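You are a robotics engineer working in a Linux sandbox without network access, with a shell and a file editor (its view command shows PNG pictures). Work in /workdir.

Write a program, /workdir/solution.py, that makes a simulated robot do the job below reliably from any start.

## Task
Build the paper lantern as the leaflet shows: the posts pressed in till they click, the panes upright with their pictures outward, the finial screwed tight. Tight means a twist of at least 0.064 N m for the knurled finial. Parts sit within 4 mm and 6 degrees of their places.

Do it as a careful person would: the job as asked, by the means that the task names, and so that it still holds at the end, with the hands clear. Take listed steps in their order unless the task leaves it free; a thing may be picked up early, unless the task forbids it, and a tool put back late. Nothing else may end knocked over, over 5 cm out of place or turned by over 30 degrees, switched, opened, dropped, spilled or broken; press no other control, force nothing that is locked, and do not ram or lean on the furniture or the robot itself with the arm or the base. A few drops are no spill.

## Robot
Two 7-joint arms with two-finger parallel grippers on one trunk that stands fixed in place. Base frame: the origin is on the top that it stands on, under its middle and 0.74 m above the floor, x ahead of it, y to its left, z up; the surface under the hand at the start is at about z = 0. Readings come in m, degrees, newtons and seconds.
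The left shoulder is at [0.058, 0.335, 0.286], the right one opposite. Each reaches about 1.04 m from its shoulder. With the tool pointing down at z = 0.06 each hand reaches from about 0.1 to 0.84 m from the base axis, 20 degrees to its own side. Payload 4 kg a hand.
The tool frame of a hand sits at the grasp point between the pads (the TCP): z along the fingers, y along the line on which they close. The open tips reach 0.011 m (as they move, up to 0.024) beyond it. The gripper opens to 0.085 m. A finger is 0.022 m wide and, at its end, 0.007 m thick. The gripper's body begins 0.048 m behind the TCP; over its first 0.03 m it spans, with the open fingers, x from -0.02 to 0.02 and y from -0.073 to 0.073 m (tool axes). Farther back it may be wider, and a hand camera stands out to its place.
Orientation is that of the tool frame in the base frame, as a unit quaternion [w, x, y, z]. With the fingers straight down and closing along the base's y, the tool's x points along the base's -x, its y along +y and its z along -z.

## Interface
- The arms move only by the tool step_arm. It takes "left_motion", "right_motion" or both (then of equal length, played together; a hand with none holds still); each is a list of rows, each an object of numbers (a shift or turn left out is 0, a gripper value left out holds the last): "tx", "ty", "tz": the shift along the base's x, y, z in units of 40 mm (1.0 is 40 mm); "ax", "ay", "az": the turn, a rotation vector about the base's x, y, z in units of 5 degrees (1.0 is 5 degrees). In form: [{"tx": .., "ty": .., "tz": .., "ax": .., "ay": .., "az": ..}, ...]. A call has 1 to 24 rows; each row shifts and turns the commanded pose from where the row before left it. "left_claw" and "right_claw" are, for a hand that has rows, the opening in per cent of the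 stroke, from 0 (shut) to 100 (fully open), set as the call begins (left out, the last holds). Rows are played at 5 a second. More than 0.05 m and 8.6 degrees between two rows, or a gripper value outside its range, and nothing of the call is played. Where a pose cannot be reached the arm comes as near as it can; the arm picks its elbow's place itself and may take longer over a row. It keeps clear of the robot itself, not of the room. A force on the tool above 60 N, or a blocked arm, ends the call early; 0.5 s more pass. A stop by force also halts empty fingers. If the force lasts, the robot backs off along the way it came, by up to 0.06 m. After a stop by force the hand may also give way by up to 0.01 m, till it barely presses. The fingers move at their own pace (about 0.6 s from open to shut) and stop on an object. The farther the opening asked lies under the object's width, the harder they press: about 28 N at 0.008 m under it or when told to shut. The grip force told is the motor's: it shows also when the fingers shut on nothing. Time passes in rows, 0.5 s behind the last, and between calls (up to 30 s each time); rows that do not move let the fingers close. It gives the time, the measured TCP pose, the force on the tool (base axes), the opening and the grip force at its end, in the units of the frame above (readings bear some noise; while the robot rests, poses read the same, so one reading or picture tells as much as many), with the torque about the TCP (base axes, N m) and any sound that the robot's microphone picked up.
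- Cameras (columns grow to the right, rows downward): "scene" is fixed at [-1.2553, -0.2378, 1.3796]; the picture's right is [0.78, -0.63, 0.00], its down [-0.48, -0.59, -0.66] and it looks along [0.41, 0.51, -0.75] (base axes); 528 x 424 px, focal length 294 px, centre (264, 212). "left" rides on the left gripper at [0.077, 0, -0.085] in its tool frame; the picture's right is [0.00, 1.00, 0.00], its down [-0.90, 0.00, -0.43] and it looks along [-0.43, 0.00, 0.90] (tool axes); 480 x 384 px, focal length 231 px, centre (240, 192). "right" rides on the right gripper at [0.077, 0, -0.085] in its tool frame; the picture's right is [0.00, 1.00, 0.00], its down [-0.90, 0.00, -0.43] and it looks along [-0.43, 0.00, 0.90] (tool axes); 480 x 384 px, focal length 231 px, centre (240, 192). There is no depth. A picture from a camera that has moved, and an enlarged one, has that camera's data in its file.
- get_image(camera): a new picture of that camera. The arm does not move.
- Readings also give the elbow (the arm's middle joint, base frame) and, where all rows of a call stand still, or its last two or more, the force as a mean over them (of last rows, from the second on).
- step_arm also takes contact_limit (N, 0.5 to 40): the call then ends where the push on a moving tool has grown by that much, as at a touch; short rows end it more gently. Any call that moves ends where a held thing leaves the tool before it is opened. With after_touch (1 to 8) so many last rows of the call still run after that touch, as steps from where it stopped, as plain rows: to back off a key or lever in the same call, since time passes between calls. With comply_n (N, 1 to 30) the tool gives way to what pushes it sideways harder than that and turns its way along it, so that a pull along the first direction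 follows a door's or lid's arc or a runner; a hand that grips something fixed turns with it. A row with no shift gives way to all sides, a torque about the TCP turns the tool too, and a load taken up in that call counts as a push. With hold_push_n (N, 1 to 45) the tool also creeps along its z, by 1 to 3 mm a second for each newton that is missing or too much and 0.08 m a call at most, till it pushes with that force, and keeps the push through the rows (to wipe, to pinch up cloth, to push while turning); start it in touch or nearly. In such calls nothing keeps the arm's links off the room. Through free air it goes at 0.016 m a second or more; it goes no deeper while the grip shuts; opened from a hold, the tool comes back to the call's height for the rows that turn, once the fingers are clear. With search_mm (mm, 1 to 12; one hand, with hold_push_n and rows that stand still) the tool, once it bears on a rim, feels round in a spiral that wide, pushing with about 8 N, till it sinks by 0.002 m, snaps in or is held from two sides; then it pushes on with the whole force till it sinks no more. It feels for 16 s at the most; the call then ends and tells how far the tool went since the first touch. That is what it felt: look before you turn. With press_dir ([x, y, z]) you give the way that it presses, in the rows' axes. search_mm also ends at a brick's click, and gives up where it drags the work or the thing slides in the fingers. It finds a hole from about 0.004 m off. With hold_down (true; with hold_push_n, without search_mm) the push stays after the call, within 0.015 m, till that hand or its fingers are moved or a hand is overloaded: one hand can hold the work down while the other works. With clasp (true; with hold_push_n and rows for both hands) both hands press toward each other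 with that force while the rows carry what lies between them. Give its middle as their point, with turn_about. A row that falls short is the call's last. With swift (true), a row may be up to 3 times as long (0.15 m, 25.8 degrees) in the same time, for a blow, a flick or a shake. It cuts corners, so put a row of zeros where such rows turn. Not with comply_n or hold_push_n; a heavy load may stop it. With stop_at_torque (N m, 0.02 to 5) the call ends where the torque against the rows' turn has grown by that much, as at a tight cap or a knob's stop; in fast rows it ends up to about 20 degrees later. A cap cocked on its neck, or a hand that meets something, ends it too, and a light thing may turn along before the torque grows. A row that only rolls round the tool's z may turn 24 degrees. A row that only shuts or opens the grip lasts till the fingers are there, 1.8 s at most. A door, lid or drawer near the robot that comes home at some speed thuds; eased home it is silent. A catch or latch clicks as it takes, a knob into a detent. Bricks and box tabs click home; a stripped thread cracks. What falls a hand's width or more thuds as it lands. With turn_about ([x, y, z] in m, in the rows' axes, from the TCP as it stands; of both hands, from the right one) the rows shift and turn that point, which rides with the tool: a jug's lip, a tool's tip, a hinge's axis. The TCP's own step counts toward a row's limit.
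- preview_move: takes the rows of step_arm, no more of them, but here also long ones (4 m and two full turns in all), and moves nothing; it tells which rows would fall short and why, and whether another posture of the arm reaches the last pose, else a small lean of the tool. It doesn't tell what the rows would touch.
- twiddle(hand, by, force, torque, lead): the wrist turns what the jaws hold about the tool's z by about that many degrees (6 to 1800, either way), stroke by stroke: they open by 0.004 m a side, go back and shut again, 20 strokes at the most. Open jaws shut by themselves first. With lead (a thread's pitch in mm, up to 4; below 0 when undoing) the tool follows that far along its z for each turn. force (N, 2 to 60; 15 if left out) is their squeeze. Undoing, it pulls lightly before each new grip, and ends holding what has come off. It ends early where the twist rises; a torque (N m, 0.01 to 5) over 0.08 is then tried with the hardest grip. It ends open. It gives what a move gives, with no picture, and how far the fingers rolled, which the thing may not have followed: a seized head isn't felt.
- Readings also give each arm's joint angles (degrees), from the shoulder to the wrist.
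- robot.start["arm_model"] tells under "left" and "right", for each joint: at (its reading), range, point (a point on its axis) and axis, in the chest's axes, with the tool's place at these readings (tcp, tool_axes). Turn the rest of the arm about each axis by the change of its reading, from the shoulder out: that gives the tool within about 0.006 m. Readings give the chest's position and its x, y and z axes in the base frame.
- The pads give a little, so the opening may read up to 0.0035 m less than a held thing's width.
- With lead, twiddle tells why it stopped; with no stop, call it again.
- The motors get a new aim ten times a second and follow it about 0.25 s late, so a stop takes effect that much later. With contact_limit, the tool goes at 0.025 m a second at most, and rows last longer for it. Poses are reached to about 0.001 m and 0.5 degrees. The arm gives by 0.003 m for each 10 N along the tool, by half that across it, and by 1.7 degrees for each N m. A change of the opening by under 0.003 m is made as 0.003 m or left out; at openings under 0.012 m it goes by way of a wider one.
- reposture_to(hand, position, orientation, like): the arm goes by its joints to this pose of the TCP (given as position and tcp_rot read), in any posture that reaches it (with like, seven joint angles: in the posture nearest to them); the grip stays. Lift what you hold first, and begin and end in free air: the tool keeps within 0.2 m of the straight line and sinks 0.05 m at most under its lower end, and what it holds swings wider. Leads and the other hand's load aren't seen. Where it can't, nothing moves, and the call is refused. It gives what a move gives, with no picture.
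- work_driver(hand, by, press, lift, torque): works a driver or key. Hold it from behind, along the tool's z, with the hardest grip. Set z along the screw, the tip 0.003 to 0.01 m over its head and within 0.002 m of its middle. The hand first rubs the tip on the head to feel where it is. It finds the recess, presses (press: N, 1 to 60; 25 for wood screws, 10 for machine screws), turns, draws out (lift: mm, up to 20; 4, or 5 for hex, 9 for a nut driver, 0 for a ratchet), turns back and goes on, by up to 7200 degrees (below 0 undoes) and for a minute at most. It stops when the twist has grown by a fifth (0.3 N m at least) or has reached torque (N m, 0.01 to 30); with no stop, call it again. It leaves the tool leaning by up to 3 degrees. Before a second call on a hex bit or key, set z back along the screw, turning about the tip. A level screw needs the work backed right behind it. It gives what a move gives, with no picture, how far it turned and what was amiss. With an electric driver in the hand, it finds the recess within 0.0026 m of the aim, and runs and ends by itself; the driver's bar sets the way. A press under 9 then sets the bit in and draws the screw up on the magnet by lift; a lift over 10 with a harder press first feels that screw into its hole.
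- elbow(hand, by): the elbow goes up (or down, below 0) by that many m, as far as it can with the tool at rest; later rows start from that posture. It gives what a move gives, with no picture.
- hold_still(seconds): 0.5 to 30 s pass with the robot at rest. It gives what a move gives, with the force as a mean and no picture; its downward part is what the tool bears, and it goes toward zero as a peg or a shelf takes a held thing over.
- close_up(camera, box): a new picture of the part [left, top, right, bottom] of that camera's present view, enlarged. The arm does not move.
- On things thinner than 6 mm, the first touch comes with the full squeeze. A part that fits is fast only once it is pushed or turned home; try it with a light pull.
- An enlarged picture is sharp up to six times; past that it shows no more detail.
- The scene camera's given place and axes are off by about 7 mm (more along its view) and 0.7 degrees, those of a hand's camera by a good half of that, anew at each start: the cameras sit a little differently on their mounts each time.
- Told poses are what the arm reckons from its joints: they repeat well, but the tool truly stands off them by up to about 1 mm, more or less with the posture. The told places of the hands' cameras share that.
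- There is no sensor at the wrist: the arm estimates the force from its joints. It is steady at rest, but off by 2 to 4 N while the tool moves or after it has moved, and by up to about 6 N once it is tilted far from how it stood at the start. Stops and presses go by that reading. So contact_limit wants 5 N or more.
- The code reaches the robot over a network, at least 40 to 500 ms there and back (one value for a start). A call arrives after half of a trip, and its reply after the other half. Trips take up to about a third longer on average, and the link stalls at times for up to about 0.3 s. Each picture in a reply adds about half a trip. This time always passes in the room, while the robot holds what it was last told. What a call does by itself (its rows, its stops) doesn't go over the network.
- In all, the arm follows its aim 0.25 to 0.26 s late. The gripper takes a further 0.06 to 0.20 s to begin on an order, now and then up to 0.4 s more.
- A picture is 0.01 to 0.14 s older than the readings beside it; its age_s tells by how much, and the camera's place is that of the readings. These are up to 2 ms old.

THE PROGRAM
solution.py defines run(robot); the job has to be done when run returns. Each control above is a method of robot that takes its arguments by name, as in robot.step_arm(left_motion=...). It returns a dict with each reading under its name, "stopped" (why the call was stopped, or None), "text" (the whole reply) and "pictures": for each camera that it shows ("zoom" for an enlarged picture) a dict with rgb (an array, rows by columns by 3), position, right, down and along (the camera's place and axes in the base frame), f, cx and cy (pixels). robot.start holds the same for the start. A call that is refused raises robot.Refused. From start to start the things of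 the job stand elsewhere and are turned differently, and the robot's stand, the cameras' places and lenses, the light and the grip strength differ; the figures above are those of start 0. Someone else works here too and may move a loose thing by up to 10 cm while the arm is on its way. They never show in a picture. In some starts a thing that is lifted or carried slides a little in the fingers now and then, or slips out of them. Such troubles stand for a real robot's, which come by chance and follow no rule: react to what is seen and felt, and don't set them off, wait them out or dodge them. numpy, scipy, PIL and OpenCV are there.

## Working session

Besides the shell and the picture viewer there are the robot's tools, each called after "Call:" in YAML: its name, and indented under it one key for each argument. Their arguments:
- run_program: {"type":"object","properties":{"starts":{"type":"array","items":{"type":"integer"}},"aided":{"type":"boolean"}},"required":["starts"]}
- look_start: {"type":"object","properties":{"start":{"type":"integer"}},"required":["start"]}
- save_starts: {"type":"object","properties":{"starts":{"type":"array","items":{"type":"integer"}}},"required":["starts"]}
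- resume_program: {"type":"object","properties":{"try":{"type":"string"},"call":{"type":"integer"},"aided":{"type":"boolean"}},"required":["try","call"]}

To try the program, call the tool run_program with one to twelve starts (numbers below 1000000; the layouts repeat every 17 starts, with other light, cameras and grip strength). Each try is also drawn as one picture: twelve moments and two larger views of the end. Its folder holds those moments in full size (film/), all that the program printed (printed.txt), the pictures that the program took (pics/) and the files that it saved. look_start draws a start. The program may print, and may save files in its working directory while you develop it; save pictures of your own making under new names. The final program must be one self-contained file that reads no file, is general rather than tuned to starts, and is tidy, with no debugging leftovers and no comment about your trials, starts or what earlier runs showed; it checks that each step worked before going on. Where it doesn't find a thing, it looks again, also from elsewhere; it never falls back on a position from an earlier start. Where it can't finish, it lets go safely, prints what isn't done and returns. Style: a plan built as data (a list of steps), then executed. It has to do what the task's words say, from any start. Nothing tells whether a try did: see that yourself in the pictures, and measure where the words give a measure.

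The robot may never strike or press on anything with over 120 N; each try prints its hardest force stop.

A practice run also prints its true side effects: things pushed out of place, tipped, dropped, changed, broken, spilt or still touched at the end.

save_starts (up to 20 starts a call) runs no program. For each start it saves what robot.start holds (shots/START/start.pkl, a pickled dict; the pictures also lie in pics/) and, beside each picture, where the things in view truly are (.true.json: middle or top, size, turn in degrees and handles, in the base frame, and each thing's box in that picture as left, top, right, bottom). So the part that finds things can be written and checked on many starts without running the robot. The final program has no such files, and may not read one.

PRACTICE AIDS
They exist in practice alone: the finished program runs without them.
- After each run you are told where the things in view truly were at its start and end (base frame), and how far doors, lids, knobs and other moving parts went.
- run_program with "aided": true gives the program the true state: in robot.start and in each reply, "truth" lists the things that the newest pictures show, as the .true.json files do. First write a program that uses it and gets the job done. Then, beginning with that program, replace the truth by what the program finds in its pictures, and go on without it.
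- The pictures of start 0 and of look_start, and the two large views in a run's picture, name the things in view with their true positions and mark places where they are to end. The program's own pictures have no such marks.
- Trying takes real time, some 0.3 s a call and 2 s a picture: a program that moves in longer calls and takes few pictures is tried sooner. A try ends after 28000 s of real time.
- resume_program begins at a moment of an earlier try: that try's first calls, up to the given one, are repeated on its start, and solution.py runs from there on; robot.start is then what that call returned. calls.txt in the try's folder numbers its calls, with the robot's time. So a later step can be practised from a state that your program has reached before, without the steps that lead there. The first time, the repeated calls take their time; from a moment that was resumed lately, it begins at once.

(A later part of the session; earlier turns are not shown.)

```bash
cd /workdir; cat src/40_scene.py
```

```text
# ---------------------------------------------------------------- the workplace

WORK_CENTRE, WORK_RADIUS = np.array([0.3, 0.0, 0.0]), 0.58
PANE_PAINTS = {"house": "yellow", "moon": "blue", "tree": "green", "star": "red"}
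GOOD_FIT = 0.5
VIEW_SPREAD = (0.4, 0.4, 0.4, 0.04, 0.04, 0.04)


class Workplace:
    """What is known of the things on the table, and the ways to look at and get about them."""

    def __init__(self, robot):
        self.rig = Rig(robot)
        self.base, self.leaflet = make_base(), make_leaflet()
        self.post_rack, self.pane_rack = make_post_rack(), make_pane_rack()
        self.posts = [make_post() for _ in SOCKETS]
        self.panes = {picture: make_pane(picture, paint) for picture, paint in PANE_PAINTS.items()}
        self.tea_light, self.roof, self.finial = make_tea_light(), make_roof(), make_finial()
        self.parts = [*self.posts, self.tea_light, *self.panes.values(), self.roof, self.finial]

    def known(self, *but):
        """The things whose places are known, but for some and what they carry."""
        things = [self.base, self.leaflet, self.post_rack, self.pane_rack, *self.parts]
        return [t for t in things if t.pose is not None and t not in but and t.carrier not in but]

    def load(self, carrier):
        return [part for part in self.parts if part.pose is not None and part.carrier is carrier]

    # ------------------------------------------------------------ getting about

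    def obstacles(self, hand):
        return self.known(hand) + self.rig.stand + self.rig.other(hand).body()

    def passable(self, hand, start, goals, opening):
        """Whether hand and load keep well off all things on the way through the goals."""
        things = self.known(hand)
        robot = self.rig.stand + self.rig.other(hand).body()
        poses = hand.route([start] + goals)[len(hand.route([start])) - 1:]
        for a, b in zip(poses, poses[1:]):
            offset, spin = difference(a, b)
            count = math.ceil(max(np.linalg.norm(offset) / 0.03, np.linalg.norm(spin) / 15, 1))
            for share in np.linspace(0, 1, count + 1):
                pose = moved(a, share * offset, share * spin)
                if clearance(pose, opening, things)[0] < 0.02 or clearance(pose, opening, robot)[0] < 0:
                    return False
                if hand.held:
                    dots = apply(pose @ hand.held.pose, hand.held.solids[0].dots(0.012))
                    if room(dots, things).min() < 0.02 or room(dots, robot).min() < 0.005:
                        return False
        return True

    def way_to(self, hand, goal, opening, onward=()):
        """Poses that lead up, across and down to a goal, as low and straight as is safe."""
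        start = hand.aim
        middle = (start[:3, 3] + goal[:3, 3]) / 2
        outward = unit((middle - hand.shoulder) * [1, 1, 0] + [0.03, 0, 0])
        halfway = hand.route([goal])
        halfway = halfway[(len(halfway) - 1) // 2]
        for bulge in (0.0, 0.1, 0.2):
            via = [moved(halfway, middle - halfway[:3, 3] + bulge * outward)] if bulge else []
            for z in min(start[2, 3], goal[2, 3]) + np.array([0.0, 0.04, 0.08, 0.13, 0.19, 0.26]):
                first, *across = [at_height(pose, max(z, pose[2, 3])) for pose in [start, *via, goal]]
                way = [first] * int(z > start[2, 3] + MM) + across + [goal] * int(z > goal[2, 3] + MM)
                if self.passable(hand, first, across, max(hand.opening, opening)):
                    if hand.can_follow(way + list(onward)):
                        return way
                    break
        return []

    def travel(self, hand, goal, opening=None, onward=()):
        """Moves to a goal, if there is a safe way to it and the arm could go onward from there."""
        way = self.way_to(hand, goal, opening or 0.0, onward)
        if way:
            hand.move(*way, opening=opening)
        return bool(way)

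    def must_travel(self, hand, goal, opening=None):
        if not self.travel(hand, goal, opening):
            raise Trouble(f"there is no free way for the {hand.name} hand")

    def perch(self, hand, sideways, forward=0.3, lean=2.0):
        """A pose high over the table, with the camera looking toward the other arm."""
        return shift(forward, hand.side * sideways, 0.42) @ pointing_down(-90 * hand.side, lean)

    def park(self, hand):
        lantern = 0.0 if self.base.pose is None else hand.side * self.base.pose[1, 3]
        goal = self.perch(hand, max(0.52, lantern + 0.47))
        if gap(hand.pose, goal)[0] > 0.02:
            self.must_travel(hand, goal)

    # ------------------------------------------------------------ looking

    def vantages(self, hand, points, distances, leans, ignored=()):
        """Poses from which a free hand sees the points, as (worth, heading, pose)."""
        target = (points.min(0) + points.max(0)) / 2
        obstacles = self.obstacles(hand)
        found = []
        for heading, distance, lean in itertools.product(range(0, 360, 20), distances, leans):
            pose = hand.viewpoint(target, distance, heading, lean)
            strain = hand.strain(pose)
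            if strain < 0.85 and clearance(pose, STROKE, obstacles)[0] > 0.025:
                eye = apply(pose, hand.camera[:3, 3])
                entries = [thing.entry(eye, points - eye) for thing in obstacles if thing not in ignored]
                found.append((np.mean(np.min(entries, axis=0) > 0.98) - 0.3 * strain, heading, pose))
        return found

    def tour(self, hand, things, distances, leans):
        """Views of some things from well spread headings, one for each distance."""
        points = np.vstack([thing.extent for thing in things])
        self.park(self.rig.other(hand))
        views, headings = [], []
        for distance in distances:
            def worth(vantage):
                apart = min([abs(wrap(vantage[1] - h)) for h in headings] + [100])
                return vantage[0] + apart / 100 - gap(hand.pose, vantage[2])[1] / 700

            vantages = self.vantages(hand, points, (distance,), leans, things)
            for _, heading, pose in sorted(vantages, key=worth, reverse=True)[:4]:
                if self.travel(hand, pose, STROKE):
                    views.append(hand.look(points, 1.2 + 0.03 / np.ptp(points, axis=0).max()))
                    headings.append(heading)
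                    break
        return views

    def nearest_hand(self, point):
        """The free hand that works most easily over a point."""
        def unease(hand):
            return abs(np.linalg.norm((point - hand.shoulder)[:2]) - 0.36)
        return min((hand for hand in self.rig.hands if not hand.held), key=unease)

    def survey(self, forward=0.3):
        """Wide views of the whole work area from the free hands."""
        views = []
        for hand in sorted(self.rig.hands, key=lambda hand: -hand.side * hand.pose[1, 3]):
            self.park(hand)
        for hand in (hand for hand in self.rig.hands if not hand.held):
            if hand.opening < 0.9 * STROKE:
                hand.set_opening(STROKE)
            views.append(hand.look())
            if self.travel(hand, self.perch(hand, 0.12, forward, 12.0)):
                views.append(hand.look())
                self.park(hand)
        return views

    def spot(self, thing, views, centre, radius, rests, ruled_out=()):
        """Puts a thing where its colours are best seen; tells whether they are seen at all."""
        others = self.known(thing) + list(ruled_out)
        pose, score = max((search(views, thing, rest, centre, radius, others) for rest in rests),
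                          key=lambda found: found[1])
        if score > 0.08:
            thing.pose, thing.carrier = pose, None
        return score > 0.08

    def looseness(self, thing):
        """How far a thing at rest may be from where it is thought to be."""
        if thing.carrier is self.pane_rack:
            return 2, 2, 0.3, 0.3, 1.5, 1.5
        if thing.carrier is self.post_rack:
            return 1.5, 1.5, 0.3, 0.5, 0.5, 2.5
        yaw = 0 if thing.period == 1 and thing.world[2, 2] > 0.9 else min(12.0, 0.25 / thing.radius)
        return 4.5, 4.5, 0.3, 0, 0, yaw

    def refine(self, thing, views, spread, reach):
        """Fits a thing to the views; gives the share of its outline that is really there."""
        unknowns = [Unknown(thing, spread, shift(*apply(thing.pose, thing.centre)))]
        unknowns += [Unknown(view, VIEW_SPREAD) for view in views[1:]]
        return fit(views, [thing], unknowns, self.known(thing) + self.load(thing), reach)[thing]

    def inspect(self, thing):
        """Looks closely from two sides where a thing seems to be; gives the views if it is there."""
        centre, distance = thing.middle, 0.19 + 1.2 * thing.radius
        views = self.tour(self.nearest_hand(centre), [thing, *self.load(thing)], (distance,) * 2, (-12, 5))
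        fits = [(0.0, thing.pose)]
        for rest in thing.rests if views else ():
            if len(thing.rests) == 1 or self.spot(thing, views, centre, 0.03, [rest]):
                fits.append((self.refine(thing, views, self.looseness(thing), 14 * MM), thing.pose))
        support, thing.pose = max(fits, key=lambda found: found[0])
        return views if support > GOOD_FIT else []

    def sightings(self, last):
        """Views to search in, with the range: first around the last known place, then all over."""
        if last is not None:
            area = fixed("area", [block(130, 130, (0, 40))], shift(*last[:2]))
            yield self.tour(self.nearest_hand(last), [area], (0.4, 0.4), (0, 12)), last, 0.2
        for forward in (0.3, 0.2, 0.42):
            yield self.survey(forward), WORK_CENTRE, WORK_RADIUS

    def locate(self, thing):
        """Finds a thing that is not where it was thought to be; gives close views of it."""
        last = None if thing.pose is None else thing.middle
        for views, centre, radius in self.sightings(last):
            ruled_out = []
            while len(ruled_out) < 2 and views and self.spot(thing, views, centre, radius, thing.rests, ruled_out):
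                close = self.inspect(thing)
                if close:
                    return close
                ruled_out.append(fixed("mistake", thing.solids, thing.pose))
        raise Trouble(f"the {thing.name} is nowhere to be seen")

    def find_front(self, views):
        """Turns the idea of the base so that its white mark lies on the one in the views."""
        mark = self.base.marks[0].dots(4 * MM) * [1, 0.8, 1]
        mark[:, 0] = 0.5 * (mark[:, 0] + mark[:, 0].mean())
        poses = [self.base.pose @ turn(z=angle) for angle in SQUARE]
        whiteness = [np.mean([coverage(view, apply(pose, mark), "white", ())[0] for view in views]) for pose in poses]
        if max(whiteness) < 0.3:
            raise Trouble("the base's white mark is not to be seen")
        self.base.pose = poses[int(np.argmax(whiteness))]

    def take_stock(self):
        """Finds all things roughly, in wide views."""
        views = self.survey()
        self.spot(self.base, views, WORK_CENTRE, WORK_RADIUS, self.base.rests)
        around = WORK_CENTRE if self.base.pose is None else self.base.middle
        if self.spot(self.leaflet, views, around, 0.42, self.leaflet.rests):
            fit(views, [self.leaflet], [Unknown(self.leaflet, (25, 25, 0, 0, 0, 6))], (), 0.06, 5 * MM)
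        for thing in (self.roof, self.pane_rack, self.post_rack, self.tea_light, self.finial):
            rests = thing.rests if thing is self.finial else thing.rests[:1]
            self.spot(thing, views, WORK_CENTRE, WORK_RADIUS, rests)
            for parts, rack, slots in self.racks():
                for part, slot in zip(parts, slots) if thing is rack and rack.pose is not None else ():
                    part.pose, part.carrier = slot, rack

    def racks(self):
        return [(self.posts, self.post_rack, POST_SLOTS), (list(self.panes.values()), self.pane_rack, PANE_SLOTS)]

    def calibrate(self, name):
        """Learns how a hand's camera sits on its mount, from views of the base all round."""
        hand, base = next(hand for hand in self.rig.hands if hand.name == name), self.base
        if base.pose is None:
            self.locate(base)
        views = self.tour(hand, [base], (0.24, 0.34, 0.24, 0.3), (0, 12))
        others = self.known(base)
        if len(views) >= 3:
            fit(views[:1], [base], [Unknown(base, (6, 6, 3, 0, 0, 4))], others, 16 * MM)
            base.pose = at_height(base.pose, 0.0)
            self.find_front(views)
            unknowns = [Unknown(base, (6, 6, 0, 0, 0, 1), roam=0), Unknown(hand.lens, (3, 3, 3, 0.4, 0.4, 0.4), roam=0)]
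            unknowns += [Unknown(view, VIEW_SPREAD, roam=10) for view in views]
            if fit(views, [base], unknowns, others, 14 * MM, 1.2 * MM)[base] > 0.85:
                return
        hand.lens.pose = np.eye(4)
        self.locate(base)
        raise Trouble("the views of the base do not agree")

    def read_rack(self, parts, rack, slots):
        """Finds which of the parts stands in which slot of their rack, and which way round."""
        views = (rack.pose is not None and self.inspect(rack)) or self.locate(rack)
        waiting = [part for part in parts if part.carrier is not self.base and not isinstance(part.carrier, Hand)]
        dummies = [fixed("slot", parts[0].solids, rack.pose @ slot) for slot in slots]
        face = np.array([(0, y, z) for y in np.linspace(-0.7, 0.7, 9) for z in np.linspace(0.35, 0.9, 9)])
        face = face * parts[0].corners.max(0)

        def shown(dummy, paint):
            shares = []
            for view in views:
                others = [d for d in dummies if d is not dummy]
                share, visible = coverage(view, apply(dummy.pose, face), paint, others)
                frontal = unit(view.eye - dummy.middle) @ dummy.pose[:3, 0]
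                shares.append((share, visible * (abs(frontal) + 0.05), np.sign(frontal)))
            return np.transpose(shares)

        free = list(dummies)
        for part in waiting:
            seen = [np.average(share, weights=weight + 1e-6) for share, weight, _ in (shown(d, part.paint) for d in free)]
            if max(seen) > 0.2:
                dummy = free.pop(int(np.argmax(seen)))
                white, weight, side = shown(dummy, "paper")
                flipped = part.period == 180 and ((white - 0.1) * weight * side).sum() > 0
                part.pose, part.carrier = inverse(rack.pose) @ dummy.pose @ turn(z=180 * flipped), rack
            elif part.carrier is rack:
                part.pose = part.carrier = None
        standing = self.load(rack)
        spread = (1, 1.5, 0.3, 0.3, 2.5, 1) if parts[0].period == 180 else (0.7, 0.7, 0.3, 0.7, 0.7, 2)
        fit(views, standing, [Unknown(part, spread) for part in standing], self.known(), 8 * MM)
```

```bash
cd /workdir; cat src/50_job.py
```

```text
# ---------------------------------------------------------------- the job

HOVER = 0.07
RELEASE = 0.014
SEAT_TOLERANCE = (3 * MM, 4.5)
TIGHT = 0.1


class Job(Workplace):
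    """Takes the parts and fits them to the lantern."""

    # ------------------------------------------------------------ taking a part

    def open_width(self, part):
        return part.width + 0.022

    def unease(self, hand, pose):
        """The price of a tool pose for the arm; infinite where it cannot be reached."""
        strain = max(hand.strain(pose), hand.strain(raised(pose, 0.1)))
        reach, _, roll, _ = hand.posture(pose)
        tilt = angle_between(pose[:3, 2], -UP)
        if strain > 0.92 or tilt > 92:
            return math.inf
        return strain + ((reach - 0.43) / 0.3) ** 2 + (roll / 400) ** 2 + tilt / 90 + (tilt / 60) ** 2

    def crowding(self, poses, openings, obstacles):
        """The price of tool poses for their nearness to obstacles; infinite where they touch."""
        least = math.inf
        for pose, opening in itertools.product(poses, openings):
            anywhere, body = clearance(pose, opening, obstacles)
            if anywhere < 0:
                return math.inf
            least = min(least, body)
        return max(0.0, 1.0 - least / 0.015)

    def grasp_plans(self, part, places):
        """Hands, grasps and places for taking a part and putting it there, the easiest first.

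        The costly check for room is made only for the plans that get to the head of the queue.
        """
        source, grasps = part.world, list(part.grasps())
        there = self.known(part) + self.rig.stand
        queue = []
        for (h, hand), (g, (grasp, price)) in itertools.product(enumerate(self.rig.hands), enumerate(grasps)):
            price += self.unease(hand, source @ grasp)
            if price < math.inf and abs((source @ grasp)[2, 1]) < 0.35:
                queue += [(price + self.unease(hand, place @ grasp) + gap(source, place)[1] / 900, 0, h, g, p)
                          for p, place in enumerate(places)]

        @functools.cache
        def at_source(g):
            pose = source @ grasps[g][0]
            poses = [pose, pose @ shift(z=-0.03), pose @ shift(z=-HOVER), raised(pose, 0.04), raised(pose, 0.1)]
            return self.crowding(poses, (part.width + 5 * MM, self.open_width(part)), there + [part])

        def at_place(g, p):
            poses = [raised(places[p] @ grasps[g][0], height) for height in (0, 0.03, 0.07, 0.12)]
            return self.crowding(poses, (part.width + 5 * MM, part.width + RELEASE),
                                 there + [fixed(part.name, part.solids, places[p])])

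        heapq.heapify(queue)
        while queue and queue[0][0] < math.inf:
            price, checks, h, g, p = heapq.heappop(queue)
            if checks == 2:
                yield self.rig.hands[h], grasps[g][0], places[p]
            else:
                heapq.heappush(queue, (price + (at_place(g, p) if checks else at_source(g)), checks + 1, h, g, p))

    def hover_over(self, part, places):
        """Brings a hand over a part by the easiest plan that its arm can see through."""
        for hand, grasp, place in itertools.islice(self.grasp_plans(part, places), 16):
            taking, putting = part.world @ grasp, place @ grasp
            self.park(self.rig.other(hand))
            onward = [taking, raised(taking, 0.08), raised(putting, 0.08), putting]
            if self.travel(hand, taking @ shift(z=-HOVER), self.open_width(part), onward):
                return hand, grasp, place
        raise Trouble(f"no hand can take the {part.name} where it is")

    def refind(self, part):
        """Looks for a part again, in its rack first if it belongs to one."""
        for parts, rack, slots in self.racks():
            if part in parts and (part.pose is None or part.carrier is rack):
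                self.read_rack(parts, rack, slots)
                if part.pose is not None:
                    return
        self.locate(part)

    def approach(self, part, places):
        """Brings the open fingers around a part; gives the hand, the grasp and the place."""
        if part.pose is None:
            self.refind(part)
        for _ in range(4):
            expected = part.world
            hand, grasp, place = self.hover_over(part, places())
            view = hand.look(part.extent, 1.15 + 0.015 / part.radius)
            if self.refine(part, [view], self.looseness(part), 10 * MM) < GOOD_FIT:
                self.refind(part)
            elif gap(expected, part.world)[0] < 8 * MM:
                break
        else:
            raise Trouble(f"the {part.name} does not stay in sight")
        goal = part.world @ grasp
        hand.move(goal @ shift(z=-0.045), step=0.02)
        if hand.feel(goal, step=5 * MM, force=8.0):
            hand.move(hand.aim @ shift(z=-HOVER), step=0.02)
            raise Trouble(f"the fingers met something at the {part.name}")
        hand.home_in(goal, [0, 0, 0.01], 0.8 * MM)
        return hand, grasp, place

    def take(self, part, places):
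        """Picks a part up; gives the place, of those that are alike, that suits the grasp."""
        hand, grasp, place = self.approach(part, lambda: [self.base.world @ place for place in places])
        hand.set_opening(0.0)
        if not hand.holds(part):
            hand.set_opening(self.open_width(part))
            hand.move(hand.aim @ shift(z=-HOVER), step=0.02)
            raise Trouble(f"the fingers missed the {part.name}")
        lift = part.world[:3, 2] if part.world[2, 2] > 0.9 else UP
        part.pose, part.carrier, hand.held = inverse(grasp), hand, part
        hand.move(moved(hand.aim, 0.03 * lift), step=0.01)
        return inverse(self.base.world) @ place

    # ------------------------------------------------------------ lining it up

    def anchor(self):
        """The frame that the next part is fitted to, and the things that show where it is."""
        if self.roof.carrier is self.base:
            return self.roof, [self.roof]
        return self.base, [self.base] + [post for post in self.posts if post.carrier is self.base]

    def find_lantern(self):
        """Finds the lantern after it has been moved."""
        before = self.base.pose
        self.locate(self.base)
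        self.base.pose = min((self.base.pose @ turn(z=angle) for angle in SQUARE), key=lambda pose: gap(before, pose)[1])

    def watch(self, hand, points):
        """The other hand's view of some points, from the side of this hand's camera."""
        observer = self.rig.other(hand)
        sideways = azimuth(hand.pose[:3, 1])

        def worth(vantage):
            seen, heading, pose = vantage
            return (seen + 0.6 * abs(math.cos(math.radians(heading - sideways)))
                    + 0.3 * (gap(observer.pose, pose)[0] < 0.02))

        vantages = self.vantages(observer, points, (0.38, 0.46), (-30, -15), [hand.held])
        for _, _, pose in sorted(vantages, key=worth, reverse=True)[:5]:
            if gap(observer.pose, pose)[0] < 0.02 or self.travel(observer, pose, STROKE):
                return [observer.look(points, 1.2)]
        return []

    def surroundings(self, part, place):
        """The points that a picture of a part over its place should hold."""
        seat = apply(self.base.world @ place, part.corners)
        level = max(seat[:, 2].min(), min(seat[:, 2].max(), part.extent[:, 2].min() - 0.015))
        rim = apply(self.base.world @ place, block(*(np.abs(part.corners[:, :2]).max(0) / MM + 22), 1).corners)
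        return np.vstack([part.extent, rim * [1, 1, 0] + level * UP])

    def measure(self, hand, views):
        """Fits the held part and the lantern to the views, of which the first is the hand's own."""
        part, (anchor, marks) = hand.held, self.anchor()
        unknowns = [Unknown(self.base, (2, 2, 0.5, 0.1, 0.1, 0.7), shift(*anchor.middle))]
        unknowns += [Unknown(view, (1, 1, 1, 0.1, 0.1, 0.1), roam=2) for view in views[1:]]
        unknowns += [Unknown(part, (3, 0.5, 3, 0.4, 3, 0.5), np.eye(4), roam=1.3)]
        support = fit(views, [part, *marks], unknowns, self.known(), 12 * MM)
        return support[part], max(support[mark] for mark in marks)

    def line_up(self, hand, place, entry):
        """Brings the held part over its place, which it enters at a height, and measures both."""
        part = hand.held

        def above(height):
            return raised(self.base.world @ place, height) @ inverse(part.pose)

        top = max(thing.extent[:, 2].max() for thing in [self.base, *self.load(self.base)])
        high = max(top + 0.025 - place[2, 3], entry + 0.025)
        for _ in range(3):
            self.must_travel(hand, above(high))
            anchor, marks = self.anchor()
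            view = hand.look(np.vstack([anchor.extent, part.extent]))
            unknown = Unknown(self.base, (3, 3, 0, 0, 0, 1.5))
            if max(fit([view], marks, [unknown], self.known(), 10 * MM).values()) > GOOD_FIT:
                break
            unknown.set(np.zeros(6))
            self.find_lantern()
        for _ in range(3):
            goal = above(entry + 0.015)
            if hand.feel(goal, step=5 * MM, force=8.0):
                raise Trouble(f"the {part.name} met something on its way down")
            hand.play([STILL])
            points = self.surroundings(part, place)
            views = [hand.look(points)] + self.watch(hand, points)
            if min(self.measure(hand, views)) < GOOD_FIT:
                raise Trouble(f"the {part.name} and its place are not seen clearly")
            distance, angle = gap(hand.pose, above(entry + 0.015))
            if distance < 5 * MM and angle < 3:
                return

    def steer(self, hand, goal, tolerance):
        """Moves the held part's foot exactly to a pose."""
        hand.resync()
        tool = goal @ inverse(hand.held.pose)
        hand.move(tool, step=5 * MM)
        hand.home_in(tool, hand.held.pose[:3, 3], tolerance)

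    def lower(self, hand, *goals, step=3 * MM, force=6.0):
        """Leads the held part through poses until it touches something."""
        return hand.feel(*(goal @ inverse(hand.held.pose) for goal in goals), step=step, force=force)

    def height_over(self, part, seat):
        return part.world[2, 3] - seat[2, 3]

    # ------------------------------------------------------------ seating it

    def seat_post(self, hand, seat):
        part, clicks = hand.held, self.rig.clicks
        self.steer(hand, raised(seat, 14.5 * MM), 0.5 * MM)
        self.lower(hand, raised(seat, -1 * MM))
        if self.height_over(part, seat) > 8 * MM:
            hand.press(8)
        if self.height_over(part, seat) > 8 * MM:
            hand.press(12, search_mm=3)
        if self.height_over(part, seat) > 7 * MM:
            raise Trouble("the post does not find its socket")
        if self.rig.clicks == clicks:
            hand.press(20, rows=8)
        if self.rig.clicks == clicks:
            self.push_home(hand, seat)
        if self.rig.clicks == clicks:
            raise Trouble("the post has not clicked")

    def push_home(self, hand, seat):
        """Presses on a post's top with the shut fingers, for more force than a grip can pass on."""
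        part, clicks = hand.held, self.rig.clicks
        self.let_go(hand, seat)
        top = apply(seat, [0, 0, part.corners[:, 2].max()])
        goal = shift(*top) @ pointing_down(azimuth(hand.pose[:3, 1]) - 90) @ shift(z=-tip_reach(0.0))
        hand.move(raised(goal, 0.015), step=0.02, opening=0.0)
        hand.feel(raised(goal, -2 * MM))
        for force in (30, 38, 45):
            if self.rig.clicks == clicks:
                hand.press(force, rows=8)
        hand.move(raised(goal, 0.04), step=0.02)

    def seat_plainly(self, hand, seat, entry):
        """Sets a part down into or onto its seat."""
        part = hand.held
        self.steer(hand, raised(seat, entry + 3 * MM), 0.6 * MM)
        self.lower(hand, raised(seat, -2 * MM), step=2 * MM, force=5.0)
        if self.height_over(part, seat) > 0.5 * entry:
            hand.press(6)
        if self.height_over(part, seat) > 0.6 * entry:
            raise Trouble(f"the {part.name} rests on the rim of its seat")

    def seat_pane(self, hand, seat):
        """Dips one corner of the pane into its groove, leans it in there, and lowers the rest."""
        part = hand.held
        corner = shift(y=part.corners[:, 1].max())

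        def slanted(sideways, height):
            return seat @ shift(y=sideways * MM, z=height * MM) @ corner @ turn(x=-4) @ inverse(corner)

        self.steer(hand, slanted(-1.2, 110), 0.5 * MM)
        way = [slanted(-1.2, 101.5), slanted(1.0, 101.5), slanted(0.8, 95), raised(seat, 85 * MM)]
        if not self.lower(hand, *way, step=2 * MM, force=7.0):
            self.lower(hand, raised(seat, -2 * MM), step=5 * MM, force=8.0)
        if 2 * MM < self.height_over(part, seat) < 90 * MM:
            hand.press(6, rows=10)
        if self.height_over(part, seat) > 3 * MM:
            raise Trouble(f"the {part.name} sticks in the grooves")

    def let_go(self, hand, seat):
        """Leaves the held part on the lantern and draws the fingers clear of it."""
        part, hand.held = hand.held, None
        part.pose, part.carrier = inverse(self.base.world) @ seat, self.base
        hand.set_opening(part.width + RELEASE)
        hand.resync()
        lowest = apply(hand.pose, gripper_dots(round(hand.opening / MM))[0])[:, 2].min()
        hand.move(raised(hand.aim, max(part.extent[:, 2].max() + 0.03 - lowest, 0.05)), step=0.015)

    def confirm(self, hand, part, place):
        """Checks by eye that a part sits in its place."""
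        points = np.vstack([part.extent, self.surroundings(part, place)])
        views = [hand.look(points, 1.25), self.rig.other(hand).look(points, 1.25)]
        marks = [self.base] + [post for post in self.posts if post.carrier is self.base and post is not part]
        yaw = 0 if part.period == 1 else 2
        unknowns = [Unknown(self.base, (1.5, 1.5, 0.5, 0.1, 0.1, 0.7)), Unknown(views[1], (1, 1, 1, 0.1, 0.1, 0.1)),
                    Unknown(part, (1.5, 1.5, 2, 1.5, 1.5, yaw))]
        support = fit(views, [part, *marks], unknowns, self.known(), 8 * MM)
        distance, angle = gap(part.pose, place)
        if support[part] < GOOD_FIT or distance > SEAT_TOLERANCE[0] or angle > SEAT_TOLERANCE[1]:
            part.attach(None)
            raise Trouble(f"the {part.name} does not sit in its place")
        if part in self.posts:
            part.pose = place

    def install(self, part, place, entry, seat):
        """Takes a part, lines it up, seats it in its own way, lets go and checks it."""
        turns = (0,) if part.period == 180 else part.headings
        places = [place @ turn(z=angle) for angle in turns]
        if isinstance(part.carrier, Hand):
            hand = part.carrier
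            place = min(places, key=lambda p: self.unease(hand, self.base.world @ p @ inverse(part.pose))
                        + gap(self.base.world @ p, part.world)[1] / 200)
        else:
            place = self.take(part, places)
            hand = part.carrier
        self.line_up(hand, place, entry)
        seat(hand, self.base.world @ place)
        if hand.held:
            self.let_go(hand, self.base.world @ place)
        self.confirm(hand, part, place)

    # ------------------------------------------------------------ the steps

    def read_posts(self):
        self.read_rack(*self.racks()[0])

    def read_panes(self):
        self.read_rack(*self.racks()[1])

    def fit_post(self, index):
        self.install(self.posts[index], SOCKETS[index], 12 * MM, self.seat_post)

    def fit_tea_light(self):
        self.install(self.tea_light, TEA_LIGHT_PLACE, 6 * MM, functools.partial(self.seat_plainly, entry=6 * MM))

    def fit_pane(self, picture, side):
        self.install(self.panes[picture], PANE_PLACES[side], 107 * MM, self.seat_pane)

    def fit_roof(self):
        self.install(self.roof, ROOF_PLACE, 8 * MM, functools.partial(self.seat_plainly, entry=8 * MM))

    def find_finial(self):
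        if self.finial.pose is None or not self.inspect(self.finial):
            self.locate(self.finial)

    def fit_finial(self):
        self.install(self.finial, self.roof.pose @ shift(z=54 * MM), 3 * MM,
                     functools.partial(self.seat_plainly, entry=3 * MM))

    def tighten_finial(self):
        hand, _, _ = self.approach(self.finial, lambda: [self.finial.world])
        for _ in range(8):
            reply = self.rig.call("twiddle", hand=hand.name, by=720, lead=1.0, force=15, torque=TIGHT)
            if reply["stopped"]:
                break
        hand.resync()
        hand.move(raised(hand.aim, 0.06), step=0.015)

    def stand_clear(self):
        for hand in self.rig.hands:
            self.park(hand)

    def recover(self):
        """After trouble: forgets a part that has slipped out, and lifts the hands into free air."""
        for hand in self.rig.hands:
            hand.resync()
            if hand.held and not hand.holds(hand.held):
                hand.held.attach(None)
                hand.held = None
            lowest = (hand.held.extent if hand.held else hand.pose[None, :3, 3] - 0.025 * UP)[:, 2].min()
            if lowest < 0.16:
                hand.move(raised(hand.aim, 0.16 - lowest), step=0.015)


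PLAN = [
    ("finding the parts", Job.take_stock),
    ("calibrating the left camera", Job.calibrate, "left"),
    ("calibrating the right camera", Job.calibrate, "right"),
    ("finding the posts", Job.read_posts),
    *((f"pressing in post {index + 1}", Job.fit_post, index) for index in range(4)),
    ("setting in the tea light", Job.fit_tea_light),
    ("finding the panes", Job.read_panes),
    ("sliding in the house pane", Job.fit_pane, "house", "back"),
    ("sliding in the moon pane", Job.fit_pane, "moon", "left"),
    ("sliding in the tree pane", Job.fit_pane, "tree", "right"),
    ("sliding in the star pane", Job.fit_pane, "star", "front"),
    ("putting on the roof", Job.fit_roof),
    ("finding the finial", Job.find_finial),
    ("putting on the finial", Job.fit_finial),
    ("screwing the finial tight", Job.tighten_finial),
    ("standing clear", Job.stand_clear),
]
ATTEMPTS = 3


def carry_out(job, name, action, *arguments):
    """Tries a step until it works; tells whether it did."""
    for attempt in range(ATTEMPTS):
        try:
            if attempt:
                job.recover()
            action(job, *arguments)
            return True
        except Trouble as trouble:
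            print(f"{name}: {trouble}")
    return False


def run(robot):
    job = Job(robot)
    for index, step in enumerate(PLAN):
        if not carry_out(job, *step):
            print("Not done:", "; ".join(name for name, *_ in PLAN[index:]))
            return
    print("The lantern is built.")
```

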